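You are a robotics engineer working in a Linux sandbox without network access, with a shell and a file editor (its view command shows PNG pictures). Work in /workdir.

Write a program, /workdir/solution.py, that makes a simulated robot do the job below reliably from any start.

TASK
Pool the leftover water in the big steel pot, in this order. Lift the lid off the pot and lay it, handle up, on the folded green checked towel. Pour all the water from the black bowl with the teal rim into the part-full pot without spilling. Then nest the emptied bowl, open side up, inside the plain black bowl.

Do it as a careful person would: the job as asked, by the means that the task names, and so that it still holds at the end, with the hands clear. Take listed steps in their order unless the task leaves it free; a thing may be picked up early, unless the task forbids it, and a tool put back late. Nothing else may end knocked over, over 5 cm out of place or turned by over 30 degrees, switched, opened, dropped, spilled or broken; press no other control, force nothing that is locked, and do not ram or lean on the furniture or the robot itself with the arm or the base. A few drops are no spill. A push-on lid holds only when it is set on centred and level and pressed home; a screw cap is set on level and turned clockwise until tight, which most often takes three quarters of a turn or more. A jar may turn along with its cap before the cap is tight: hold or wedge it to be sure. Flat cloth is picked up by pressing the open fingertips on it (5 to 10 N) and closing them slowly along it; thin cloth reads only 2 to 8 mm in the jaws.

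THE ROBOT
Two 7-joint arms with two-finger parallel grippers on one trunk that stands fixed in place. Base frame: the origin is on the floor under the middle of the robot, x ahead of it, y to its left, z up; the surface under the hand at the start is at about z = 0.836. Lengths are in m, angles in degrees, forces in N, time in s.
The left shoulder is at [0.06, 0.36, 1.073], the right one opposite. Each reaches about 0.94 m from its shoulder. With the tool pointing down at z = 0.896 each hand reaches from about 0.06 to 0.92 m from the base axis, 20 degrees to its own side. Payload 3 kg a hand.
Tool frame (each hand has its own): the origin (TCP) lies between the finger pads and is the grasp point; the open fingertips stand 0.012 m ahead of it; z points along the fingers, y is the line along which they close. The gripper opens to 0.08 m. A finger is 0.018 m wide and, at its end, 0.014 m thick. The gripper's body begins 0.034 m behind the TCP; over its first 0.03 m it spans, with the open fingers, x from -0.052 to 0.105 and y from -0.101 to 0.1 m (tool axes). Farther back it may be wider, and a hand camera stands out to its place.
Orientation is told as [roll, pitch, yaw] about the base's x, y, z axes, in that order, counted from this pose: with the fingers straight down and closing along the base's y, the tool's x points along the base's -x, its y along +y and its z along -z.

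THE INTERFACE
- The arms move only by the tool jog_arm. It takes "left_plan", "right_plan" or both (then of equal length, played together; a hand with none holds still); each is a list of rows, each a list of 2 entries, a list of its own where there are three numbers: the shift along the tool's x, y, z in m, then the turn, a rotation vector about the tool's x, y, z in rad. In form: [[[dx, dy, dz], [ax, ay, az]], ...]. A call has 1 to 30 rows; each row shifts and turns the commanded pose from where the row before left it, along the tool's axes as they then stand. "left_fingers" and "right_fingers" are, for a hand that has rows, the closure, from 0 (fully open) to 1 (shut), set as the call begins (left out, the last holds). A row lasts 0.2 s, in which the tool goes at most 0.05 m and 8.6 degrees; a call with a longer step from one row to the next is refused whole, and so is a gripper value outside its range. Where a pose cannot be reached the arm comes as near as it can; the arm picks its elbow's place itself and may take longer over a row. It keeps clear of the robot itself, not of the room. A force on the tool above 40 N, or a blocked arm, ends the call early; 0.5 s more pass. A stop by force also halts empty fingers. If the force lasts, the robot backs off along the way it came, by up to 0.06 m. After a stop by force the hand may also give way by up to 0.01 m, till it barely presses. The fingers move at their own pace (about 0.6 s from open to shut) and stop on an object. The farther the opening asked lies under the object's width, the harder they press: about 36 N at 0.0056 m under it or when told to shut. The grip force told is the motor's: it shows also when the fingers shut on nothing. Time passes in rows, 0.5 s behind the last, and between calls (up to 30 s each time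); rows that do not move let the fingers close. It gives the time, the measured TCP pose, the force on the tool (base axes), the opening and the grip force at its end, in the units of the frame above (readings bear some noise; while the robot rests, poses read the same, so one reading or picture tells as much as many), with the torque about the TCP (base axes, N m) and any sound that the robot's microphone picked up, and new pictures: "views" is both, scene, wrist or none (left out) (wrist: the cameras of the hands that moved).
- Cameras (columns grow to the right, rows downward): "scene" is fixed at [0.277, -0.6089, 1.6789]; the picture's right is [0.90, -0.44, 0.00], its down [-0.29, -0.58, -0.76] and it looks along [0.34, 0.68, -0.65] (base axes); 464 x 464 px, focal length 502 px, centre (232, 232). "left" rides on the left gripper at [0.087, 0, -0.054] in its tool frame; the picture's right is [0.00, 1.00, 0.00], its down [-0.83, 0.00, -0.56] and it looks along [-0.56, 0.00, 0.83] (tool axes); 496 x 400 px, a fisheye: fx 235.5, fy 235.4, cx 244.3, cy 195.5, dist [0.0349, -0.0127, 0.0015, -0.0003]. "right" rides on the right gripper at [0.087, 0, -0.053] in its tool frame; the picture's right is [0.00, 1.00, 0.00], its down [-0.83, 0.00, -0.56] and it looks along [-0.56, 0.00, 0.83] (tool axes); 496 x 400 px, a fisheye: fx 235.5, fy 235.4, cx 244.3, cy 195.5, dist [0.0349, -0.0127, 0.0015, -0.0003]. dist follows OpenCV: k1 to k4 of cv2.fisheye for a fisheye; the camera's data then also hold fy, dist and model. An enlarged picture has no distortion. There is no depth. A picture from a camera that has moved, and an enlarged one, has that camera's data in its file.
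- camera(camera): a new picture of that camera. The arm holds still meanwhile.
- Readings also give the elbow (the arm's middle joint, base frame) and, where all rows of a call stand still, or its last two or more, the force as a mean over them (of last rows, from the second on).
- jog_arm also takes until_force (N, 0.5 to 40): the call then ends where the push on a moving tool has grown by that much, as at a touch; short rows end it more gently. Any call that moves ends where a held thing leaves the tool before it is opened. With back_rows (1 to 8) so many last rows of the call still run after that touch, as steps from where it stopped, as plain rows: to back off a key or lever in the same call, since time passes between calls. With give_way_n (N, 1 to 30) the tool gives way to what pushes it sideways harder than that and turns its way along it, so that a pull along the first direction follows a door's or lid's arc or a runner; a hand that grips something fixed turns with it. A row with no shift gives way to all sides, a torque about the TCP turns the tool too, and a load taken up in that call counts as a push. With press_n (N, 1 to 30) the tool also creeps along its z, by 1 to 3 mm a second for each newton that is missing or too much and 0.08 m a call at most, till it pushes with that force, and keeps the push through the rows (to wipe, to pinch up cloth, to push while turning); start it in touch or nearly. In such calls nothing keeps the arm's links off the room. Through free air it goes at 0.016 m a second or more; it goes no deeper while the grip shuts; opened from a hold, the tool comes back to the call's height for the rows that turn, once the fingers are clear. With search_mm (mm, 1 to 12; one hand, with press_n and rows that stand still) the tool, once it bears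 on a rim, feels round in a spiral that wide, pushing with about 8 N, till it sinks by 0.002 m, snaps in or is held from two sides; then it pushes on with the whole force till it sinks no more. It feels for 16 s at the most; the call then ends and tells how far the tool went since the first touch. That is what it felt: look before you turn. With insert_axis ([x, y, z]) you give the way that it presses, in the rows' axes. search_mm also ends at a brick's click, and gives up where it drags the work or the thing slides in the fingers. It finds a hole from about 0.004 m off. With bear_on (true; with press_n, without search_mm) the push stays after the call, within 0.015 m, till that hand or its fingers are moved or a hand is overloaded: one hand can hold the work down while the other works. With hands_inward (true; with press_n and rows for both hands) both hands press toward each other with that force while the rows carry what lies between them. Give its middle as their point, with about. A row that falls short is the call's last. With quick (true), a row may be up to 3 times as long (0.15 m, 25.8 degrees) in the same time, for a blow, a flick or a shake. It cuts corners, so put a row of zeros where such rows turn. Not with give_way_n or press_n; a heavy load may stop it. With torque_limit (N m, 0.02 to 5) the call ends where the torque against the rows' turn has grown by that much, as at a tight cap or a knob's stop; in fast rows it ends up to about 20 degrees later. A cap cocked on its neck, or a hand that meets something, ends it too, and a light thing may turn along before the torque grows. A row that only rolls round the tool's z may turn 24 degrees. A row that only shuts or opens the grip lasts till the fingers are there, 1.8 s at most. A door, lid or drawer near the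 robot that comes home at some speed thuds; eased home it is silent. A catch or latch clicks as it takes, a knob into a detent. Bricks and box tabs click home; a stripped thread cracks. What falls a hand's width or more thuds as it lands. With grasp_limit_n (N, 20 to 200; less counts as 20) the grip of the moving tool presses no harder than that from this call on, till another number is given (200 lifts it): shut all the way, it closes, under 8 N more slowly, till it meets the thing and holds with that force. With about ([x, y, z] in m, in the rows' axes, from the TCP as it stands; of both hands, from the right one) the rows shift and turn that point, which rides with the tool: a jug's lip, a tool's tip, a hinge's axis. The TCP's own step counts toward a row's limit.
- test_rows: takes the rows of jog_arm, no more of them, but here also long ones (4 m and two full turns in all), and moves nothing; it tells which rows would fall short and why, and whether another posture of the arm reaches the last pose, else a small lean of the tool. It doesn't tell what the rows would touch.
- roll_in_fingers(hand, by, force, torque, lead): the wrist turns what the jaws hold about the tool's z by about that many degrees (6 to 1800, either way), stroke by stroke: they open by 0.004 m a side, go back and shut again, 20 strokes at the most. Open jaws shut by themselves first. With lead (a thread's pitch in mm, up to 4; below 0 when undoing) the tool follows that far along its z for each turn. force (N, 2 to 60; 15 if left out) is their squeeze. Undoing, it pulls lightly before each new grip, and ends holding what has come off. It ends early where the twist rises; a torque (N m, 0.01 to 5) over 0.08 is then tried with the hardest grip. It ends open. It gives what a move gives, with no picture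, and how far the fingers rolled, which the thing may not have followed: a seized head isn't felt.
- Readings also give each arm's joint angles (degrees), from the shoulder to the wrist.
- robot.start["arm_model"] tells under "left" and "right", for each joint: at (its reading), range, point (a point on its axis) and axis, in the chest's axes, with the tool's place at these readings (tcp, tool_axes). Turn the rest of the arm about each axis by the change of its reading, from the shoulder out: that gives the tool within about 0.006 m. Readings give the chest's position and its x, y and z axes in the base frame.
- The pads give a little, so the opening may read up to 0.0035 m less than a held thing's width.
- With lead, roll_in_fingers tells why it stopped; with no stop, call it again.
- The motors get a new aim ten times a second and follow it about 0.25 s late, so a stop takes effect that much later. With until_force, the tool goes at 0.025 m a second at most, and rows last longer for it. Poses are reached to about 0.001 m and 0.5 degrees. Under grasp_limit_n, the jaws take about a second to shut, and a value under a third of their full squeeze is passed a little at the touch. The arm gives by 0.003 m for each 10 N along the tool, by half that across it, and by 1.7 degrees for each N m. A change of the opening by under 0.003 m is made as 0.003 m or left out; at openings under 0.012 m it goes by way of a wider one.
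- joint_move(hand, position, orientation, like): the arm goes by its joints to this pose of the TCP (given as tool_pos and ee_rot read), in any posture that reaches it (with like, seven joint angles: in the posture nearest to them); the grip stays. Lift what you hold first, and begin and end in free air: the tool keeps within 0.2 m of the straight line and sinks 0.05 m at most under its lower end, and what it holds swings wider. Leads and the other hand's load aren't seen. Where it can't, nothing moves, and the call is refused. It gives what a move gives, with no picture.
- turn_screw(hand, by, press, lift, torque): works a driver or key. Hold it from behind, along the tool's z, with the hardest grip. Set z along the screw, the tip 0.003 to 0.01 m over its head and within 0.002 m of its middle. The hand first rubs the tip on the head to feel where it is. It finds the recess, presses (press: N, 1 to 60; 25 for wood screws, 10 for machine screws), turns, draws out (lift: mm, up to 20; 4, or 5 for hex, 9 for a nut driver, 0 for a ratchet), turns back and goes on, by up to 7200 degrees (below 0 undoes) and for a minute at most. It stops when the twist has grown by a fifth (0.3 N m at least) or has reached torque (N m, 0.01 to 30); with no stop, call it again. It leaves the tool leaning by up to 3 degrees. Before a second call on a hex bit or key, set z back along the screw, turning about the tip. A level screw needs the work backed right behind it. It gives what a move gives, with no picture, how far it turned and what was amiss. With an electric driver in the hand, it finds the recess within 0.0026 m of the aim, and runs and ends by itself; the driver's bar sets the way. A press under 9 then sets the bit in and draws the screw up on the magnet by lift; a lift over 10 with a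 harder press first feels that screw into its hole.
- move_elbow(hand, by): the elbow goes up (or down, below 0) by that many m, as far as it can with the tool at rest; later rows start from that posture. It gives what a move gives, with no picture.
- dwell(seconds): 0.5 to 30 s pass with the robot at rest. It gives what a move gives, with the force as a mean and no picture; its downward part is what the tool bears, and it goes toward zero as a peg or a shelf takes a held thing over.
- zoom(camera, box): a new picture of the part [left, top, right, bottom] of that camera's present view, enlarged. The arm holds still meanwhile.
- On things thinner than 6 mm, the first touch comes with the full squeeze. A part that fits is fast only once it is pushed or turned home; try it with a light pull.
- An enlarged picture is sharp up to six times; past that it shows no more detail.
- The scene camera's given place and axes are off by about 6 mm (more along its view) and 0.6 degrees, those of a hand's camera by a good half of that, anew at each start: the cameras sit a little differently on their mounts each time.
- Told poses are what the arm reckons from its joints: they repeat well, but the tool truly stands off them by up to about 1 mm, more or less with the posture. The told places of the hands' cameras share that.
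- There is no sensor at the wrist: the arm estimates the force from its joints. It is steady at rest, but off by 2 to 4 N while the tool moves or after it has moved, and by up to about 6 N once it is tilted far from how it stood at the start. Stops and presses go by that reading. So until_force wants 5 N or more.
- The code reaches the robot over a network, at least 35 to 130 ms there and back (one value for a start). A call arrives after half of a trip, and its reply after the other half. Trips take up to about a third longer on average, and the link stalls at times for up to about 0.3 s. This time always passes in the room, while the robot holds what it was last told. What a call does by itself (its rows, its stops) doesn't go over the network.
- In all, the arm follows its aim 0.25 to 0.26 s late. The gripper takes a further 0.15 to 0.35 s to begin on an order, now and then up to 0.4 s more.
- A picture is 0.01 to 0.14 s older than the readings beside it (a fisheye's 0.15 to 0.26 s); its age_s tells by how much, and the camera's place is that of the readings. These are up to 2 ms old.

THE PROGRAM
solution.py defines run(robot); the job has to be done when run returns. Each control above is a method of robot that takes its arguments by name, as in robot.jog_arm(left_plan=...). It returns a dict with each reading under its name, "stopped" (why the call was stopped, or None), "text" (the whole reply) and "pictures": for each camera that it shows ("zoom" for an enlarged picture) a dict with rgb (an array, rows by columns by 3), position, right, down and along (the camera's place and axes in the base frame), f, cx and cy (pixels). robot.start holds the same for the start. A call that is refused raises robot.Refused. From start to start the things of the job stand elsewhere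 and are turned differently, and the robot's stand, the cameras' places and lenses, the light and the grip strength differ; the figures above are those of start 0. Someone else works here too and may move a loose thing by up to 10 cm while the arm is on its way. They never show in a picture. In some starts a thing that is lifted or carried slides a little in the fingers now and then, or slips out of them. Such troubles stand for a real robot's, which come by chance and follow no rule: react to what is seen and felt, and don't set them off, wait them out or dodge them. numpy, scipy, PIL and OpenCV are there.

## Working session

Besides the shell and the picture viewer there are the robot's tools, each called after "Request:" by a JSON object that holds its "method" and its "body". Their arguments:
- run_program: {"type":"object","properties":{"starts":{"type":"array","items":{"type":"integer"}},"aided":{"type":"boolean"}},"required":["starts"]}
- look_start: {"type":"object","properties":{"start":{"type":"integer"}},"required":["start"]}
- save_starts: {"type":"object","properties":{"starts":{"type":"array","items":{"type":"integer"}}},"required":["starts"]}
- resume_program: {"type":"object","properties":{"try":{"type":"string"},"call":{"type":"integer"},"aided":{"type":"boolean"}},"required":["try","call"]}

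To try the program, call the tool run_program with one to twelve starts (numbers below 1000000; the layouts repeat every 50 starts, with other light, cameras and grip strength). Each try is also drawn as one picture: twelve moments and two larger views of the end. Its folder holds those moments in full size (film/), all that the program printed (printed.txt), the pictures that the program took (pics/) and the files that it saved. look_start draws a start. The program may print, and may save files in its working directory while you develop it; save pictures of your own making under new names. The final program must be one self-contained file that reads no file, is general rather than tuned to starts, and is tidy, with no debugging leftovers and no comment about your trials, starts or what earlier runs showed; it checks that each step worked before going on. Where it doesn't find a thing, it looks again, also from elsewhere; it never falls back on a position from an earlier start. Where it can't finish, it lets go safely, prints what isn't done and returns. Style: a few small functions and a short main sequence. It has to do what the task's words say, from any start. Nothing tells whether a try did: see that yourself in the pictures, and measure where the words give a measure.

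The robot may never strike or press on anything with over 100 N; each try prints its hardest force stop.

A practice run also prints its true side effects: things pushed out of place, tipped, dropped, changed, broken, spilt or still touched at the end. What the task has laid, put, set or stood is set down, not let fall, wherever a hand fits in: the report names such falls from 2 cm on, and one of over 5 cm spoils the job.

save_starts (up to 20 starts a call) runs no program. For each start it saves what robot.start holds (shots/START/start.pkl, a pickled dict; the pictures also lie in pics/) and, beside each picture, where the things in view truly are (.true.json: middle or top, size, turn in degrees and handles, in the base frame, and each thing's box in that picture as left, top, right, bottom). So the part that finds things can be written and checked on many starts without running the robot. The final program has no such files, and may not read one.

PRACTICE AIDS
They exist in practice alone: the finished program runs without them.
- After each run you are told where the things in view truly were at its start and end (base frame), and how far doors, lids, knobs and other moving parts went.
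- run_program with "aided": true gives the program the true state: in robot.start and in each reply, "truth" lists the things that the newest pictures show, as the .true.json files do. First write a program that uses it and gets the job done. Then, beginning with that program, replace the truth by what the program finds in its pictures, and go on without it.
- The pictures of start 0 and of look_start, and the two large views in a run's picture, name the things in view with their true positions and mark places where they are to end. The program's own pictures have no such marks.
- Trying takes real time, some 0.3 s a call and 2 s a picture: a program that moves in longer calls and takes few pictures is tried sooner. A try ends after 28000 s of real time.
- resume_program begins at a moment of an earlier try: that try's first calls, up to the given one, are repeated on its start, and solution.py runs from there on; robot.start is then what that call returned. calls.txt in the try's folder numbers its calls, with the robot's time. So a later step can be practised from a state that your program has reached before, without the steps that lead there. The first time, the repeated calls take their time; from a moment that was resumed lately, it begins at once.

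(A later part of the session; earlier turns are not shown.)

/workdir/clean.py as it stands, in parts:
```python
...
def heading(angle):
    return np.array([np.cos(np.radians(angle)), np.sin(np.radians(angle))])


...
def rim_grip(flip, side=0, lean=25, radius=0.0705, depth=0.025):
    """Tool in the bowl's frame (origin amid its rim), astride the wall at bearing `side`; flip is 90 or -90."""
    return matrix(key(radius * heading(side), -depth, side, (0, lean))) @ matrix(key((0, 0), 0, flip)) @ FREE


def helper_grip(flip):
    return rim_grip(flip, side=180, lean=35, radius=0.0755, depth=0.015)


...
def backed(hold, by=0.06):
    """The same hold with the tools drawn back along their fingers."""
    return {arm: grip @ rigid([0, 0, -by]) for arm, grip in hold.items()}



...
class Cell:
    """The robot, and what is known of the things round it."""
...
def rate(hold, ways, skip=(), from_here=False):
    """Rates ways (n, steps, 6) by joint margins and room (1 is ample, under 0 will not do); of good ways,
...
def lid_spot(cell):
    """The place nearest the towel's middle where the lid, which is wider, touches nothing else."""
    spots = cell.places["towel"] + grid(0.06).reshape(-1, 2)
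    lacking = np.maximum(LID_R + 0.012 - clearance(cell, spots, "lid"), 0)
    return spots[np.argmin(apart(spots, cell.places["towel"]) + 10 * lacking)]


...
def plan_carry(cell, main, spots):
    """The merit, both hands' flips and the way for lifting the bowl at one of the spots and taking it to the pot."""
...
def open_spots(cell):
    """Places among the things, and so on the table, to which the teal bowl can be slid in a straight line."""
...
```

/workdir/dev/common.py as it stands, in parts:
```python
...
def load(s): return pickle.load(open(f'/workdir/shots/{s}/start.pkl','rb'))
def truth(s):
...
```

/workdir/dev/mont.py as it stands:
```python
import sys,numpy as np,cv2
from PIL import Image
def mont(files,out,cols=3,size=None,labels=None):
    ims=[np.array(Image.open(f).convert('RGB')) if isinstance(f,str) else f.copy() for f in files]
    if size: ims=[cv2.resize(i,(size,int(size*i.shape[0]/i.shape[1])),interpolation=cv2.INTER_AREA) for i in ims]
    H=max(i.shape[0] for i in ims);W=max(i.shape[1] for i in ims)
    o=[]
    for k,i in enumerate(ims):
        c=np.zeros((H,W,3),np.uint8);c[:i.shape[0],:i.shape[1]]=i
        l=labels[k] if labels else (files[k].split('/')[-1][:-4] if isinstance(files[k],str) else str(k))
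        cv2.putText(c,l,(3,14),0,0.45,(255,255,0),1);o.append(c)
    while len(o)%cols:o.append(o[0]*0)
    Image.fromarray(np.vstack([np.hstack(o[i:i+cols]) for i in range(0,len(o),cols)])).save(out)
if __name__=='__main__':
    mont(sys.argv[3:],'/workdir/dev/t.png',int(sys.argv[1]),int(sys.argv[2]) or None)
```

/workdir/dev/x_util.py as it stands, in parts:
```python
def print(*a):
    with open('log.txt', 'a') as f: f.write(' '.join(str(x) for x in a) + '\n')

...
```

```bash
cd /workdir; cat runs/022_start0/log.txt | cut -c1-250; echo; cat runs/022_start5/log.txt | cut -c1-250
```

```text
  see 2 pot True [0.41 0.68] [ 0.611 -0.063] rise 0.009 err [-1.  5.] handle 49/-130.0
  see 7 pot True [0.41 0.68 0.32 0.45] [ 0.611 -0.063] rise 0.009 err [-1.  5.] handle 49/-130.0
  see 7 lid False [0.27 0.25 0.27 0.22] [ 0.648 -0.223] rise 0.000 err [  36. -155.] handle 49/-130.0
  see 7 towel True [0.79 0.83 0.81 0.82] [0.612 0.274] rise 0.000 err [-1.  5.] 
  see 7 teal bowl True [0.61 0.54 0.76 0.86] [0.358 0.288] rise 0.000 err [-5.  3.] 
  see 7 black bowl True [0.77 0.25 0.77 0.54] [0.489 0.526] rise 0.000 err [-4.  0.] 
  see 7 pot True [0.41 0.68 0.32 0.45] [ 0.611 -0.063] rise 0.009 err [-1.  5.] handle 49/-130.0
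survey 7 wall 0 0.252 33s
plan_lid ['left'] [ 0. -0.] [  0.611  -0.063   1.009 228.534   0.      0.   ] [0.612 0.274 0.853 0.    0.    0.   ] 0.7s
  see 11 pot True [0.72] [ 0.614 -0.064] rise 0.000 err [2. 4.] handle 48/-130.0
  see 13 pot True [0.42] [ 0.614 -0.064] rise -0.003 err [2. 4.] handle 47/-130.0
close_on 16 l p[ 0.614 -0.064  1.035] F[1.2, -1.3, 3.2] w0.0062 q[12, 32, 33, 84, -18, 69, -85]
   ! 20 jog_arm stopped in row 12 (left hand): the force on the tool changed by as much as was asked; the commanded pose now lies on the row's line, as far along as t []
lower 20 l p[0.612 0.275 0.878] F[0.9, 0.6, 0.3] w0.0065 q[-6, 19, 14, 125, -7, 36, 13]
release 22 l p[0.612 0.275 0.948] F[1.7, -0.9, -0.9] w0.0406 q[-6, 12, 15, 124, -4, 46, 12]
  see 24 lid True [0.89] [0.612 0.274] rise 0.000 err [-4.  1.] handle -2/0.0
DONE lay_lid 24 clock 68.9 64s lid [0.616, 0.273, 0.87] t0 towel [0.613, 0.269, 0.844] t0 teal [0.363, 0.285, 0.869] t0 black [0.493, 0.526, 0.869] t0
plan_carry 0.34 (-90, -90) [ 0.358  0.288  0.901 45.     0.     0.   ] [ 0.686 -0.023  1.137 60.    -0.    -0.   ] 2.0s
plan_carry 0.34 (-90, -90) [ 0.358  0.288  0.901 45.     0.     0.   ] [ 0.686 -0.023  1.137 60.    -0.    -0.   ] 1.6s
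  see 28 teal bowl True [0.75] [0.359 0.287] rise 0.003 err [-4.  2.] 
  see 30 teal bowl True [0.73] [0.361 0.289] rise 0.003 err [-2.  4.] 
close_on 33 l p[0.411 0.338 0.876] F[1.0, -0.9, 0.4] w0.0053 q[-2, -1, 0, 152, 21, 50, -64]
close_on 38 r p[0.309 0.234 0.885] F[0.0, -3.0, -1.2] w0.0077 q[60, 26, 3, 118, -75, 12, 0]
release 43 r p[ 0.628 -0.124  1.18 ] F[0.3, 0.8, 0.1] w0.0295 q[33, -4, -14, 116, 31, 45, -149]
  see 45 pot False [0.05] [ 0.608 -0.077] rise 0.003 err [-4. -9.] handle -2/-82.0
FAILED in pour_water the pot is not to be seen where it was
   ! 49 jog_arm stopped in row 11 (left hand): the force on the tool changed by as much as was asked; the commanded pose now lies on the row's line, as far along as t []
lower 49 l p[0.412 0.339 0.877] F[0.5, 0.5, -1.3] w0.0034 q[-3, -2, 0, 152, 21, 51, -65]
release 51 l p[0.432 0.36  0.941] F[-1.1, -0.8, -0.4] w0.0295 q[-5, -7, -2, 146, 17, 62, -62]
  see 56 pot True [0.32 0.26] [-0.005 -0.042] rise 0.000 err [-617.   26.] handle -2/-82.0
  poor travel -13.74 [ 0.362 -0.535  1.3   67.091 -0.     0.047] [ 0.294 -0.495  1.3   95.122 -0.     0.025] [  0.372  -0.54    1.3   127.157   0.      0.   ]
  poor travel -14.59 [  0.407   0.421   0.895 -72.357  -0.024 -18.727] [   0.329    0.399    0.867 -101.591   -0.013   -9.987] [   0.42     0.4      0.836 -135.       0.       0.   ]
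  poor travel -14.24 [   0.42     0.378    0.836 -134.937   -0.044    0.023] [   0.42     0.225    0.836 -134.966   -0.023    0.012] [   0.42     0.05     0.836 -135.       0.       0.   ]
  see 61 pot True [0.32 0.26 0.25 0.62] [ 0.609 -0.06 ] rise 0.006 err [  -7. -333.] handle 41/0.0
  see 61 lid True [0.87 0.26 0.86 0.56] [0.612 0.282] rise 0.000 err [-4.  9.] handle -3/0.0
  see 61 towel False [0. 0. 0. 0.] [ 0.184 -0.44 ] rise -0.003 err [-429. -709.] 
  see 61 teal bowl True [0.88 0.32 0.81 0.85] [0.361 0.288] rise 0.000 err [-0.  5.] 
  see 61 black bowl True [0.73 0.28 0.76 0.24] [0.495 0.53 ] rise 0.000 err [2. 4.] 
  poor travel -14.27 [   0.409    0.046    0.836 -135.875   -0.044    0.023] [   0.33     0.015    0.836 -142.466   -0.023    0.012] [   0.42    -0.25     0.836 -150.       0.       0.   ]
   ! 62 jog_arm  ['left hand out of reach, approached as far as the arm can: row 14 (row 14: the arm is stretched; short by 0.011 m and 0.0 degrees)']
FAILED in survey an arm did not get where it was sent
  poor travel -343.50 [   0.397   -0.197    1.27  -144.699   -0.09    18.844] [   0.385    0.147    1.377 -109.113   -0.048   10.05 ] [  0.372   0.54    1.3   -68.443   0.      0.   ]
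  poor travel -13.87 [  0.372  -0.54    1.3   123.181   0.023  -0.047] [ 0.372 -0.54   1.3   95.445  0.012 -0.025] [ 0.372 -0.54   1.3   63.748  0.     0.   ]

  see 2 pot True [0.55 0.82] [ 0.559 -0.228] rise 0.006 err [ -3. -10.] handle 50/-130.0
  see 7 pot True [0.55 0.82 0.2  0.44] [ 0.559 -0.228] rise 0.006 err [ -3. -10.] handle 50/-130.0
  see 7 lid False [0.21 0.17 0.15 0.24] [ 0.59  -0.321] rise -0.009 err [  28. -103.] handle 50/-130.0
  see 7 towel True [0.83 0.8  0.85 0.86] [0.596 0.168] rise 0.000 err [1. 6.] 
  see 7 teal bowl True [0.64 0.18 0.37 0.82] [ 0.281 -0.097] rise 0.000 err [ 0. -0.] 
  see 7 black bowl True [0.52 0.2  0.64 0.77] [0.3   0.232] rise 0.000 err  
  see 7 pot True [0.55 0.82 0.2  0.44] [ 0.559 -0.228] rise 0.006 err [ -3. -10.] handle 50/-130.0
survey 7 wall 0 0.246 34s
plan_lid ['right'] [ 0. -0.] [ 0.559 -0.228  1.009 50.165  0.     0.   ] [  0.596   0.168   0.853 120.      0.      0.   ] 0.5s
  see 11 pot True [0.69] [ 0.564 -0.224] rise 0.003 err [ 2. -6.] handle 50/-130.0
  see 13 pot True [0.42] [ 0.564 -0.224] rise 0.000 err [ 2. -6.] handle 48/-130.0
close_on 16 r p[ 0.564 -0.224  1.034] F[-1.7, 1.5, 2.6] w0.0064 q[13, -2, 2, 127, 0, 55, -34]
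   ! 20 jog_arm stopped in row 12 (right hand): the force on the tool changed by as much as was asked; the commanded pose now lies on the row's line, as far along as  []
lower 20 r p[0.597 0.168 0.879] F[-0.7, -0.6, -0.1] w0.006 q[33, 51, 16, 72, -15, 59, -68]
release 22 r p[0.596 0.168 0.95 ] F[-0.3, 0.2, -1.1] w0.04 q[33, 46, 18, 70, -14, 66, -69]
   ! 23 jog_arm  ['right hand out of reach, approached as far as the arm can: row 7 (row 7: the arm is stretched; short by 0.012 m and 0.0 degrees)']
FAILED in lay_lid an arm did not get where it was sent
  poor travel -328.35 [  0.581   0.124   1.154 116.447  -0.094   0.094] [ 0.483 -0.186  1.222 89.475 -0.05   0.05 ] [ 0.372 -0.54   1.3   58.649  0.     0.   ]
  see 27 pot True [0.21 0.26] [-0.064 -0.235] rise 0.000 err [-626.  -17.] handle 48/-82.0
  poor travel -13.60 [ 0.371 -0.54   1.3   64.056  0.     0.   ] [  0.371  -0.54    1.3   101.815   0.      0.   ] [  0.372  -0.54    1.3   144.969   0.      0.   ]
  poor travel -14.29 [  0.393   0.416   0.895 -79.533  -0.    -18.75 ] [   0.323    0.397    0.867 -105.417   -0.     -10.   ] [   0.42     0.4      0.836 -135.       0.       0.   ]
  poor travel -13.98 [   0.42     0.378    0.836 -135.039   -0.022   -0.07 ] [   0.42     0.225    0.836 -135.021   -0.012   -0.037] [   0.42     0.05     0.836 -135.       0.       0.   ]
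  see 32 pot True [0.21 0.26 0.26 0.42] [ 0.559 -0.217] rise 0.009 err [ -35. -388.] handle 27/-60.0
  see 32 lid True [0.83 0.26 0.85 0.84] [0.592 0.168] rise 0.009 err [-2. -3.] handle -58/-60.0
  see 32 towel False [0. 0. 0. 0.] [ 0.442 -0.484] rise -0.003 err [-153. -646.] 
  see 32 teal bowl True [0.56 0.93 0.1  0.83] [ 0.285 -0.101] rise 0.000 err [ 4. -4.] 
  see 32 black bowl True [0.58 0.51 0.65 0.72] [0.296 0.226] rise 0.000 err [-1. -2.] 
  poor travel -14.00 [   0.408    0.046    0.836 -135.93    -0.022   -0.047] [   0.33     0.015    0.836 -142.496   -0.012   -0.025] [   0.42    -0.25     0.836 -150.       0.       0.   ]
   ! 33 jog_arm  ['left hand out of reach, approached as far as the arm can: row 14 (row 14: the arm is stretched; short by 0.009 m and 0.0 degrees)']
FAILED in survey an arm did not get where it was sent
  poor travel -140.56 [   0.397   -0.198    1.271 -122.708    0.09    18.844] [ 0.385  0.146  1.378 67.063  0.048 10.05 ] [  0.372   0.54    1.3   283.943   0.      0.   ]
   ! 37 jog_arm  ['left hand out of reach, approached as far as the arm can: row 13 (row 13: joint 1, 7 at its end (1 is at the shoulder); short by 0.011 m and 6.0 degre']
```

```bash
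cd /workdir; ls runs/022_start0/pics | grep png | tr '\n' ' '; python3 dev/mont.py 3 0 runs/022_start0/pics/045_right.png runs/022_start0/pics/056_right.png runs/022_start5/pics/027_right.png runs/022_start0/pics/061_left.png runs/022_start0/pics/056_left.png runs/022_start5/pics/032_left.png
```

```text
000_left.png 000_right.png 000_scene.png 001_left.png 002_right.png 006_left.png 009_left.png 015_left.png 017_left.png 032_left.png 037_left.png 039_left.png 060_right.png 072_left.png 073_right.png 077_left.png 079_left.png Traceback (most recent call last):
  File "/workdir/dev/mont.py", line 15, in <module>
    mont(sys.argv[3:],'/workdir/dev/t.png',int(sys.argv[1]),int(sys.argv[2]) or None)
    ~~~~^^^^^^^^^^^^^^^^^^^^^^^^^^^^^^^^^^^^^^^^^^^^^^^^^^^^^^^^^^^^^^^^^^^^^^^^^^^^^
  File "/workdir/dev/mont.py", line 4, in mont
    ims=[np.array(Image.open(f).convert('RGB')) if isinstance(f,str) else f.copy() for f in files]
                  ~~~~~~~~~~^^^
    fp = builtins.open(filename, "rb")
FileNotFoundError: [Errno 2] No such file or directory: 'runs/022_start0/pics/045_right.png'
```

View /workdir/dev/t.png

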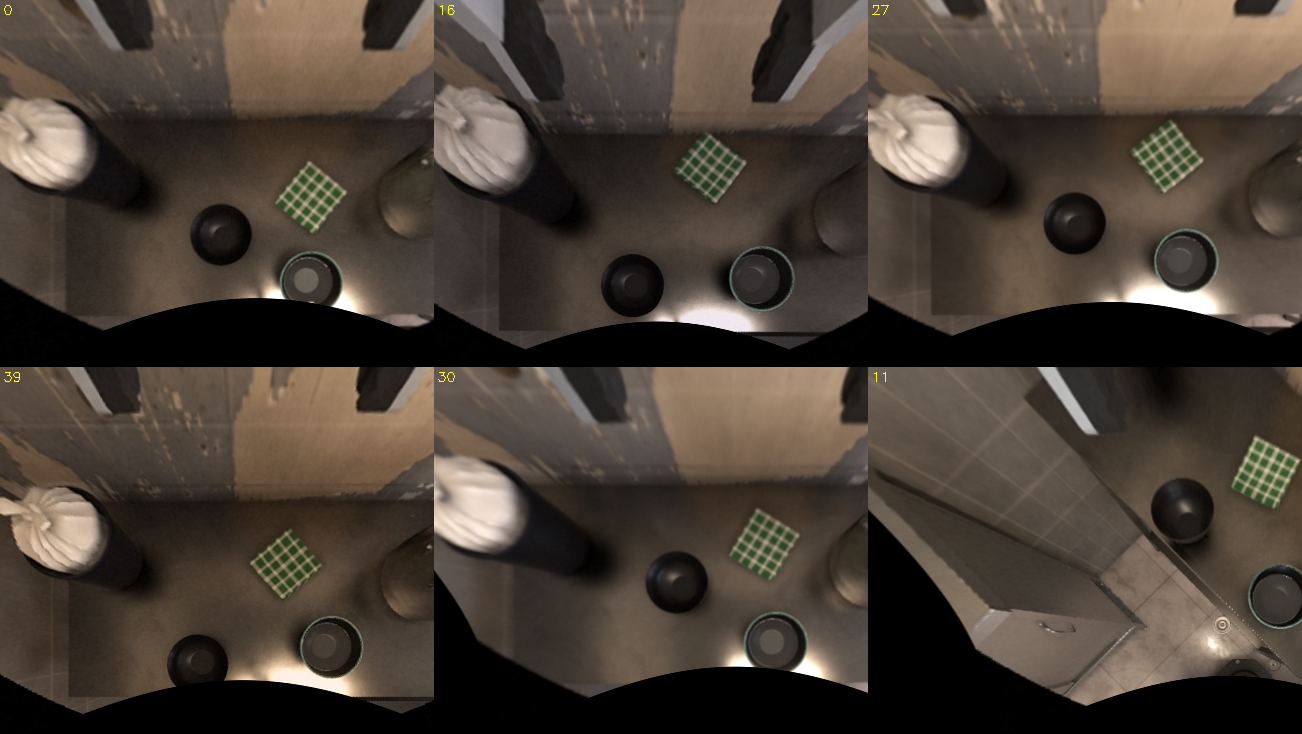

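```bash
cd /workdir; ls runs/022_start5/pics | grep png | tr '\n' ' '; P=runs/022_start0/pics; python3 dev/mont.py 3 0 $P/060_right.png $P/073_right.png $P/079_left.png $P/006_left.png $P/017_left.png $P/039_left.png
```

```text
000_left.png 000_right.png 000_scene.png 001_left.png 002_right.png 006_left.png 009_left.png 015_right.png 017_right.png 035_left.png 036_right.png 040_left.png 043_left.png 
```

View /workdir/dev/t.png

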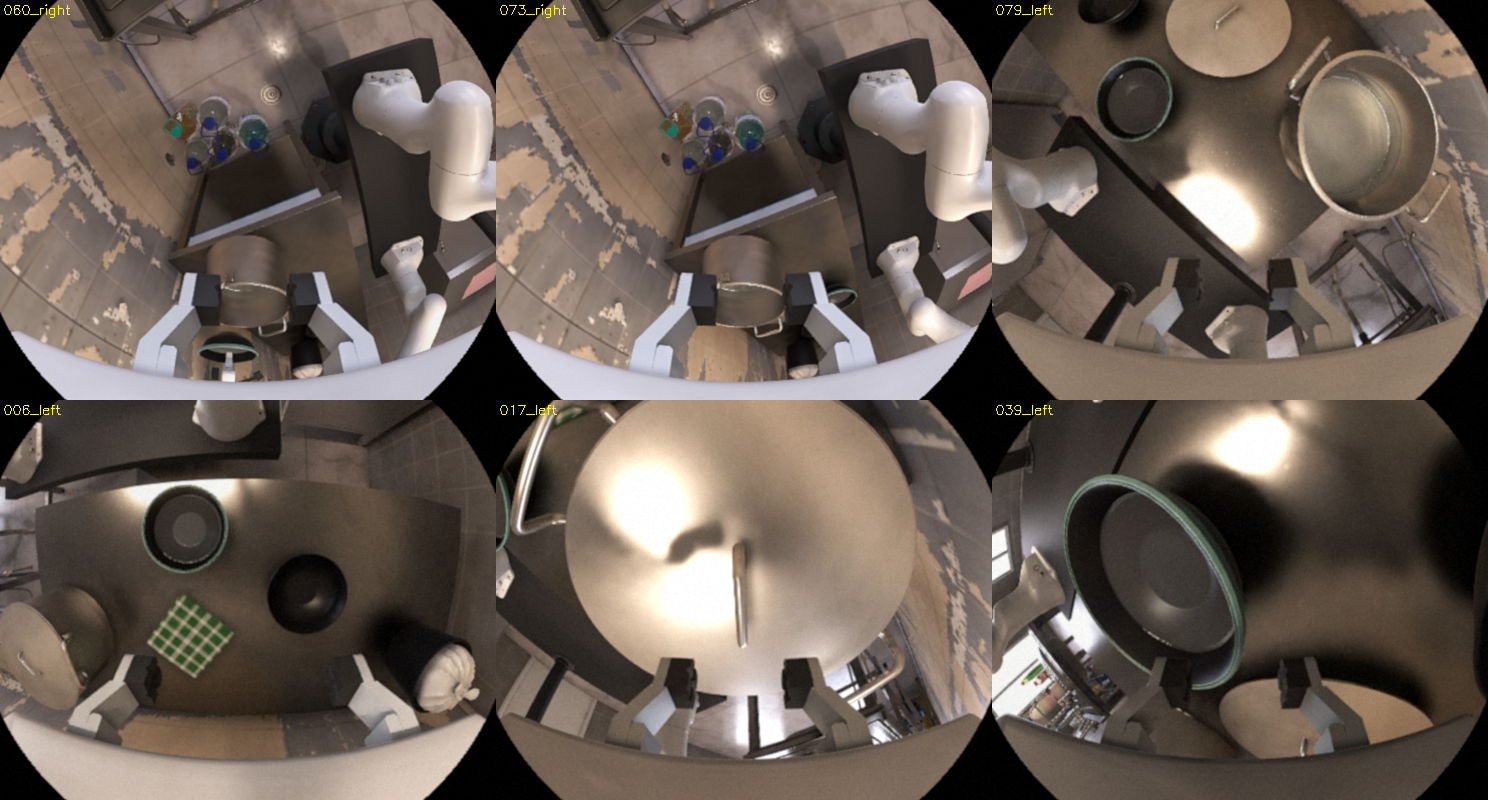

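```bash
cd /workdir; cat > dev/t_plan5.py <<'E'
import sys,time; sys.path.insert(0,'/workdir/dev')
from common import *
exec(open('/workdir/clean.py').read())
np.set_printoptions(precision=2,suppress=True,linewidth=200)
class R: pass
def mk(s):
    r=R(); r.start=load(s); T=truth(s); c=Cell(r)
    c.places={'pot':T['pot'][:2],'teal bowl':T['teal'][:2],'black bowl':T['black'][:2],'towel':T['towel'][:2]}
    n=heading(T['pot_yaw']+82); c.wall=(n,n@T['pot'][:2]+0.247); c.handle=T['lid_yaw']
    return c,T
if __name__=='__main__':
  for s in map(int,sys.argv[1:]) if sys.argv[1:] else range(0,40):
    c,T=mk(s); t=c.places; t0=time.time()
    t['lid']=lid_spot(c); L,Rr=c.arms
    def txt(p):
        hold={L:rim_grip(p[1]),Rr:helper_grip(p[2])}
        w=p[3]
        parts=[rate(hold,[w[:4]],['teal bowl'])[0],rate(backed(hold),[w[:1]],['teal bowl'])[0],rate(hold,[w[3:]],['teal bowl'])[0],rate(hold,[w[-1:]])[0]]
        return '%.2f %d %d y%d>%d %s at %s'%(p[0],p[1],p[2],w[0,3],w[-1,3],np.array(parts),w[0,:2]-t['teal bowl'])
    p=plan_carry(c,L,[t['teal bowl']]); o=txt(p)
    if p[0]<0.55:
        sp=open_spots(c); o+=' || %d '%len(sp)+txt(plan_carry(c,L,sp))
    print(f'{s:2d}',o,'%.1fs'%(time.time()-t0),flush=True)
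E
python3 dev/t_plan5.py
```

```text
 0 0.32 -90 -90 y45>60 [0.27 0.49 0.92 0.93] at [0. 0.] || 1 0.32 -90 -90 y45>60 [0.27 0.49 0.92 0.93] at [0. 0.] 3.2s
 1 1.00 -90 -90 y0>60 [0.93 0.99 0.95 0.95] at [0. 0.] 2.0s
 2 1.00 -90 -90 y0>60 [0.94 0.96 0.95 0.94] at [0. 0.] 1.8s
 3 -0.01 -90 90 y90>90 [ 0.06 -0.05  0.61  1.06] at [0. 0.] || 4 0.52 -90 -90 y30>60 [0.62 0.52 0.9  0.97] at [0.02 0.05] 3.4s
 4 1.00 -90 -90 y15>75 [0.94 0.99 0.95 0.99] at [0. 0.] 1.7s
 5 -1.61 90 -90 y-165>-210 [-1.52 -1.27  0.11  0.08] at [0. 0.] || 13 0.65 -90 -90 y0>75 [0.74 0.92 0.7  0.95] at [0.04 0.12] 5.1s
 6 0.63 -90 -90 y30>60 [0.68 0.57 0.94 0.92] at [0. 0.] 1.5s
 7 -0.04 -90 90 y90>90 [ 0.04 -0.08  0.6   1.06] at [0. 0.] || 12 0.89 -90 -90 y15>60 [0.93 0.98 0.95 0.97] at [0.   0.11] 4.1s
 8 0.80 -90 -90 y30>60 [0.73 0.94 0.92 0.93] at [0. 0.] 1.4s
 9 0.80 -90 -90 y0>60 [0.74 0.94 0.95 0.97] at [0. 0.] 1.4s
10 1.00 -90 -90 y30>75 [0.93 0.96 0.94 1.  ] at [0. 0.] 1.4s
11 0.47 -90 -90 y0>90 [0.92 0.95 0.48 0.44] at [0. 0.] || 10 0.47 -90 -90 y0>90 [0.92 0.95 0.48 0.44] at [0. 0.] 5.3s
12 0.99 -90 -90 y15>75 [0.93 0.93 0.95 0.97] at [0. 0.] 1.6s
13 0.17 -90 -90 y15>75 [0.27 0.14 0.58 0.97] at [0. 0.] || 25 0.91 -90 -90 y0>75 [0.93 0.97 0.96 0.97] at [0.   0.08] 5.8s
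14 1.00 -90 -90 y15>60 [0.93 0.97 0.95 0.94] at [0. 0.] 1.6s
15 1.00 -90 -90 y15>75 [0.94 1.   0.95 0.99] at [0. 0.] 1.6s
16 0.62 -90 -90 y30>60 [0.56 0.96 0.91 0.96] at [0. 0.] 1.5s
17 0.29 -90 90 y105>105 [0.23 0.39 0.96 1.05] at [0. 0.] || 15 0.85 -90 -90 y15>75 [0.93 0.95 0.95 0.99] at [0.02 0.14] 5.8s
18 0.66 -90 -90 y30>60 [0.75 0.6  0.94 0.98] at [0. 0.] 2.2s
19 0.71 -90 -90 y30>60 [0.64 0.94 0.94 0.94] at [0. 0.] 2.3s
20 1.00 -90 -90 y15>60 [0.94 1.01 0.95 0.94] at [0. 0.] 2.1s
21 1.00 -90 -90 y15>60 [0.93 0.94 0.95 0.94] at [0. 0.] 2.0s
22 0.76 -90 -90 y-15>75 [0.72 1.02 0.85 0.95] at [0. 0.] 1.9s
23 1.00 -90 -90 y30>60 [0.93 0.94 0.95 0.94] at [0. 0.] 2.1s
24 0.04 -90 90 y105>105 [-0.01  0.04  0.86  1.06] at [0. 0.] || 7 0.53 -90 -90 y15>60 [0.75 0.62 0.84 0.95] at [0.03 0.14] 5.1s
25 -0.46 90 -90 y-165>-225 [-0.4   0.8  -0.41 -0.05] at [0. 0.] || 12 0.87 90 90 y-165>-255 [0.93 0.97 0.96 1.02] at [-0.01  0.05] 5.8s
26 0.99 -90 -90 y15>75 [0.93 0.94 0.95 0.99] at [0. 0.] 2.1s
27 0.72 -90 90 y90>90 [0.64 0.69 0.99 1.06] at [0. 0.] 1.9s
28 0.32 -90 90 y90>90 [0.36 0.26 0.88 1.06] at [0. 0.] || 15 0.91 -90 -90 y15>75 [0.93 0.95 0.95 1.  ] at [0.03 0.07] 4.9s
29 0.43 -90 -90 y30>60 [0.52 0.37 0.8  0.97] at [0. 0.] || 14 0.95 -90 -90 y15>60 [0.93 0.96 0.95 0.97] at [0.   0.05] 5.4s
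30 0.31 -90 90 y90>90 [0.27 0.25 0.95 1.06] at [0. 0.] || 6 0.58 -90 90 y90>90 [0.56 0.58 0.98 1.06] at [0.03 0.05] 4.4s
31 0.37 -90 -90 y0>60 [0.34 0.98 0.96 0.94] at [0. 0.] || 9 0.38 -90 -90 y45>60 [0.37 0.37 0.94 0.94] at [0.01 0.04] 5.4s
32 0.05 -90 -90 y30>60 [0.02 0.94 0.95 0.94] at [0. 0.] || 2 0.05 -90 -90 y30>60 [0.02 0.94 0.95 0.94] at [0. 0.] 4.9s
33 0.05 -90 90 y105>105 [0.   0.25 0.94 1.05] at [0. 0.] || 2 0.68 -90 -90 y0>75 [0.93 1.03 0.95 0.97] at [0.04 0.29] 4.2s
34 1.00 -90 -90 y15>60 [0.93 0.98 0.95 0.97] at [0. 0.] 2.5s
35 0.36 -90 90 y90>90 [0.4  0.3  0.87 1.06] at [0. 0.] || 20 0.88 -90 -90 y15>75 [0.93 0.94 0.96 0.99] at [-0.    0.11] 7.7s
36 -0.04 -90 90 y90>90 [ 0.01 -0.09  0.54  1.05] at [0. 0.] || 6 0.83 -90 -90 y15>60 [0.93 0.98 0.95 0.97] at [0.02 0.17] 4.1s
37 1.00 -90 -90 y15>75 [0.93 0.98 0.96 0.99] at [0. 0.] 1.7s
38 0.36 -90 -90 y15>60 [0.42 0.32 0.62 0.94] at [0. 0.] || 22 0.92 -90 -90 y0>60 [0.93 0.95 0.88 0.94] at [0.   0.04] 6.6s
39 0.16 -90 90 y90>90 [0.1  0.13 0.88 1.05] at [0. 0.] || 5 0.43 -90 -90 y45>60 [0.48 0.68 0.94 0.97] at [-0.01  0.11] 5.0s
```

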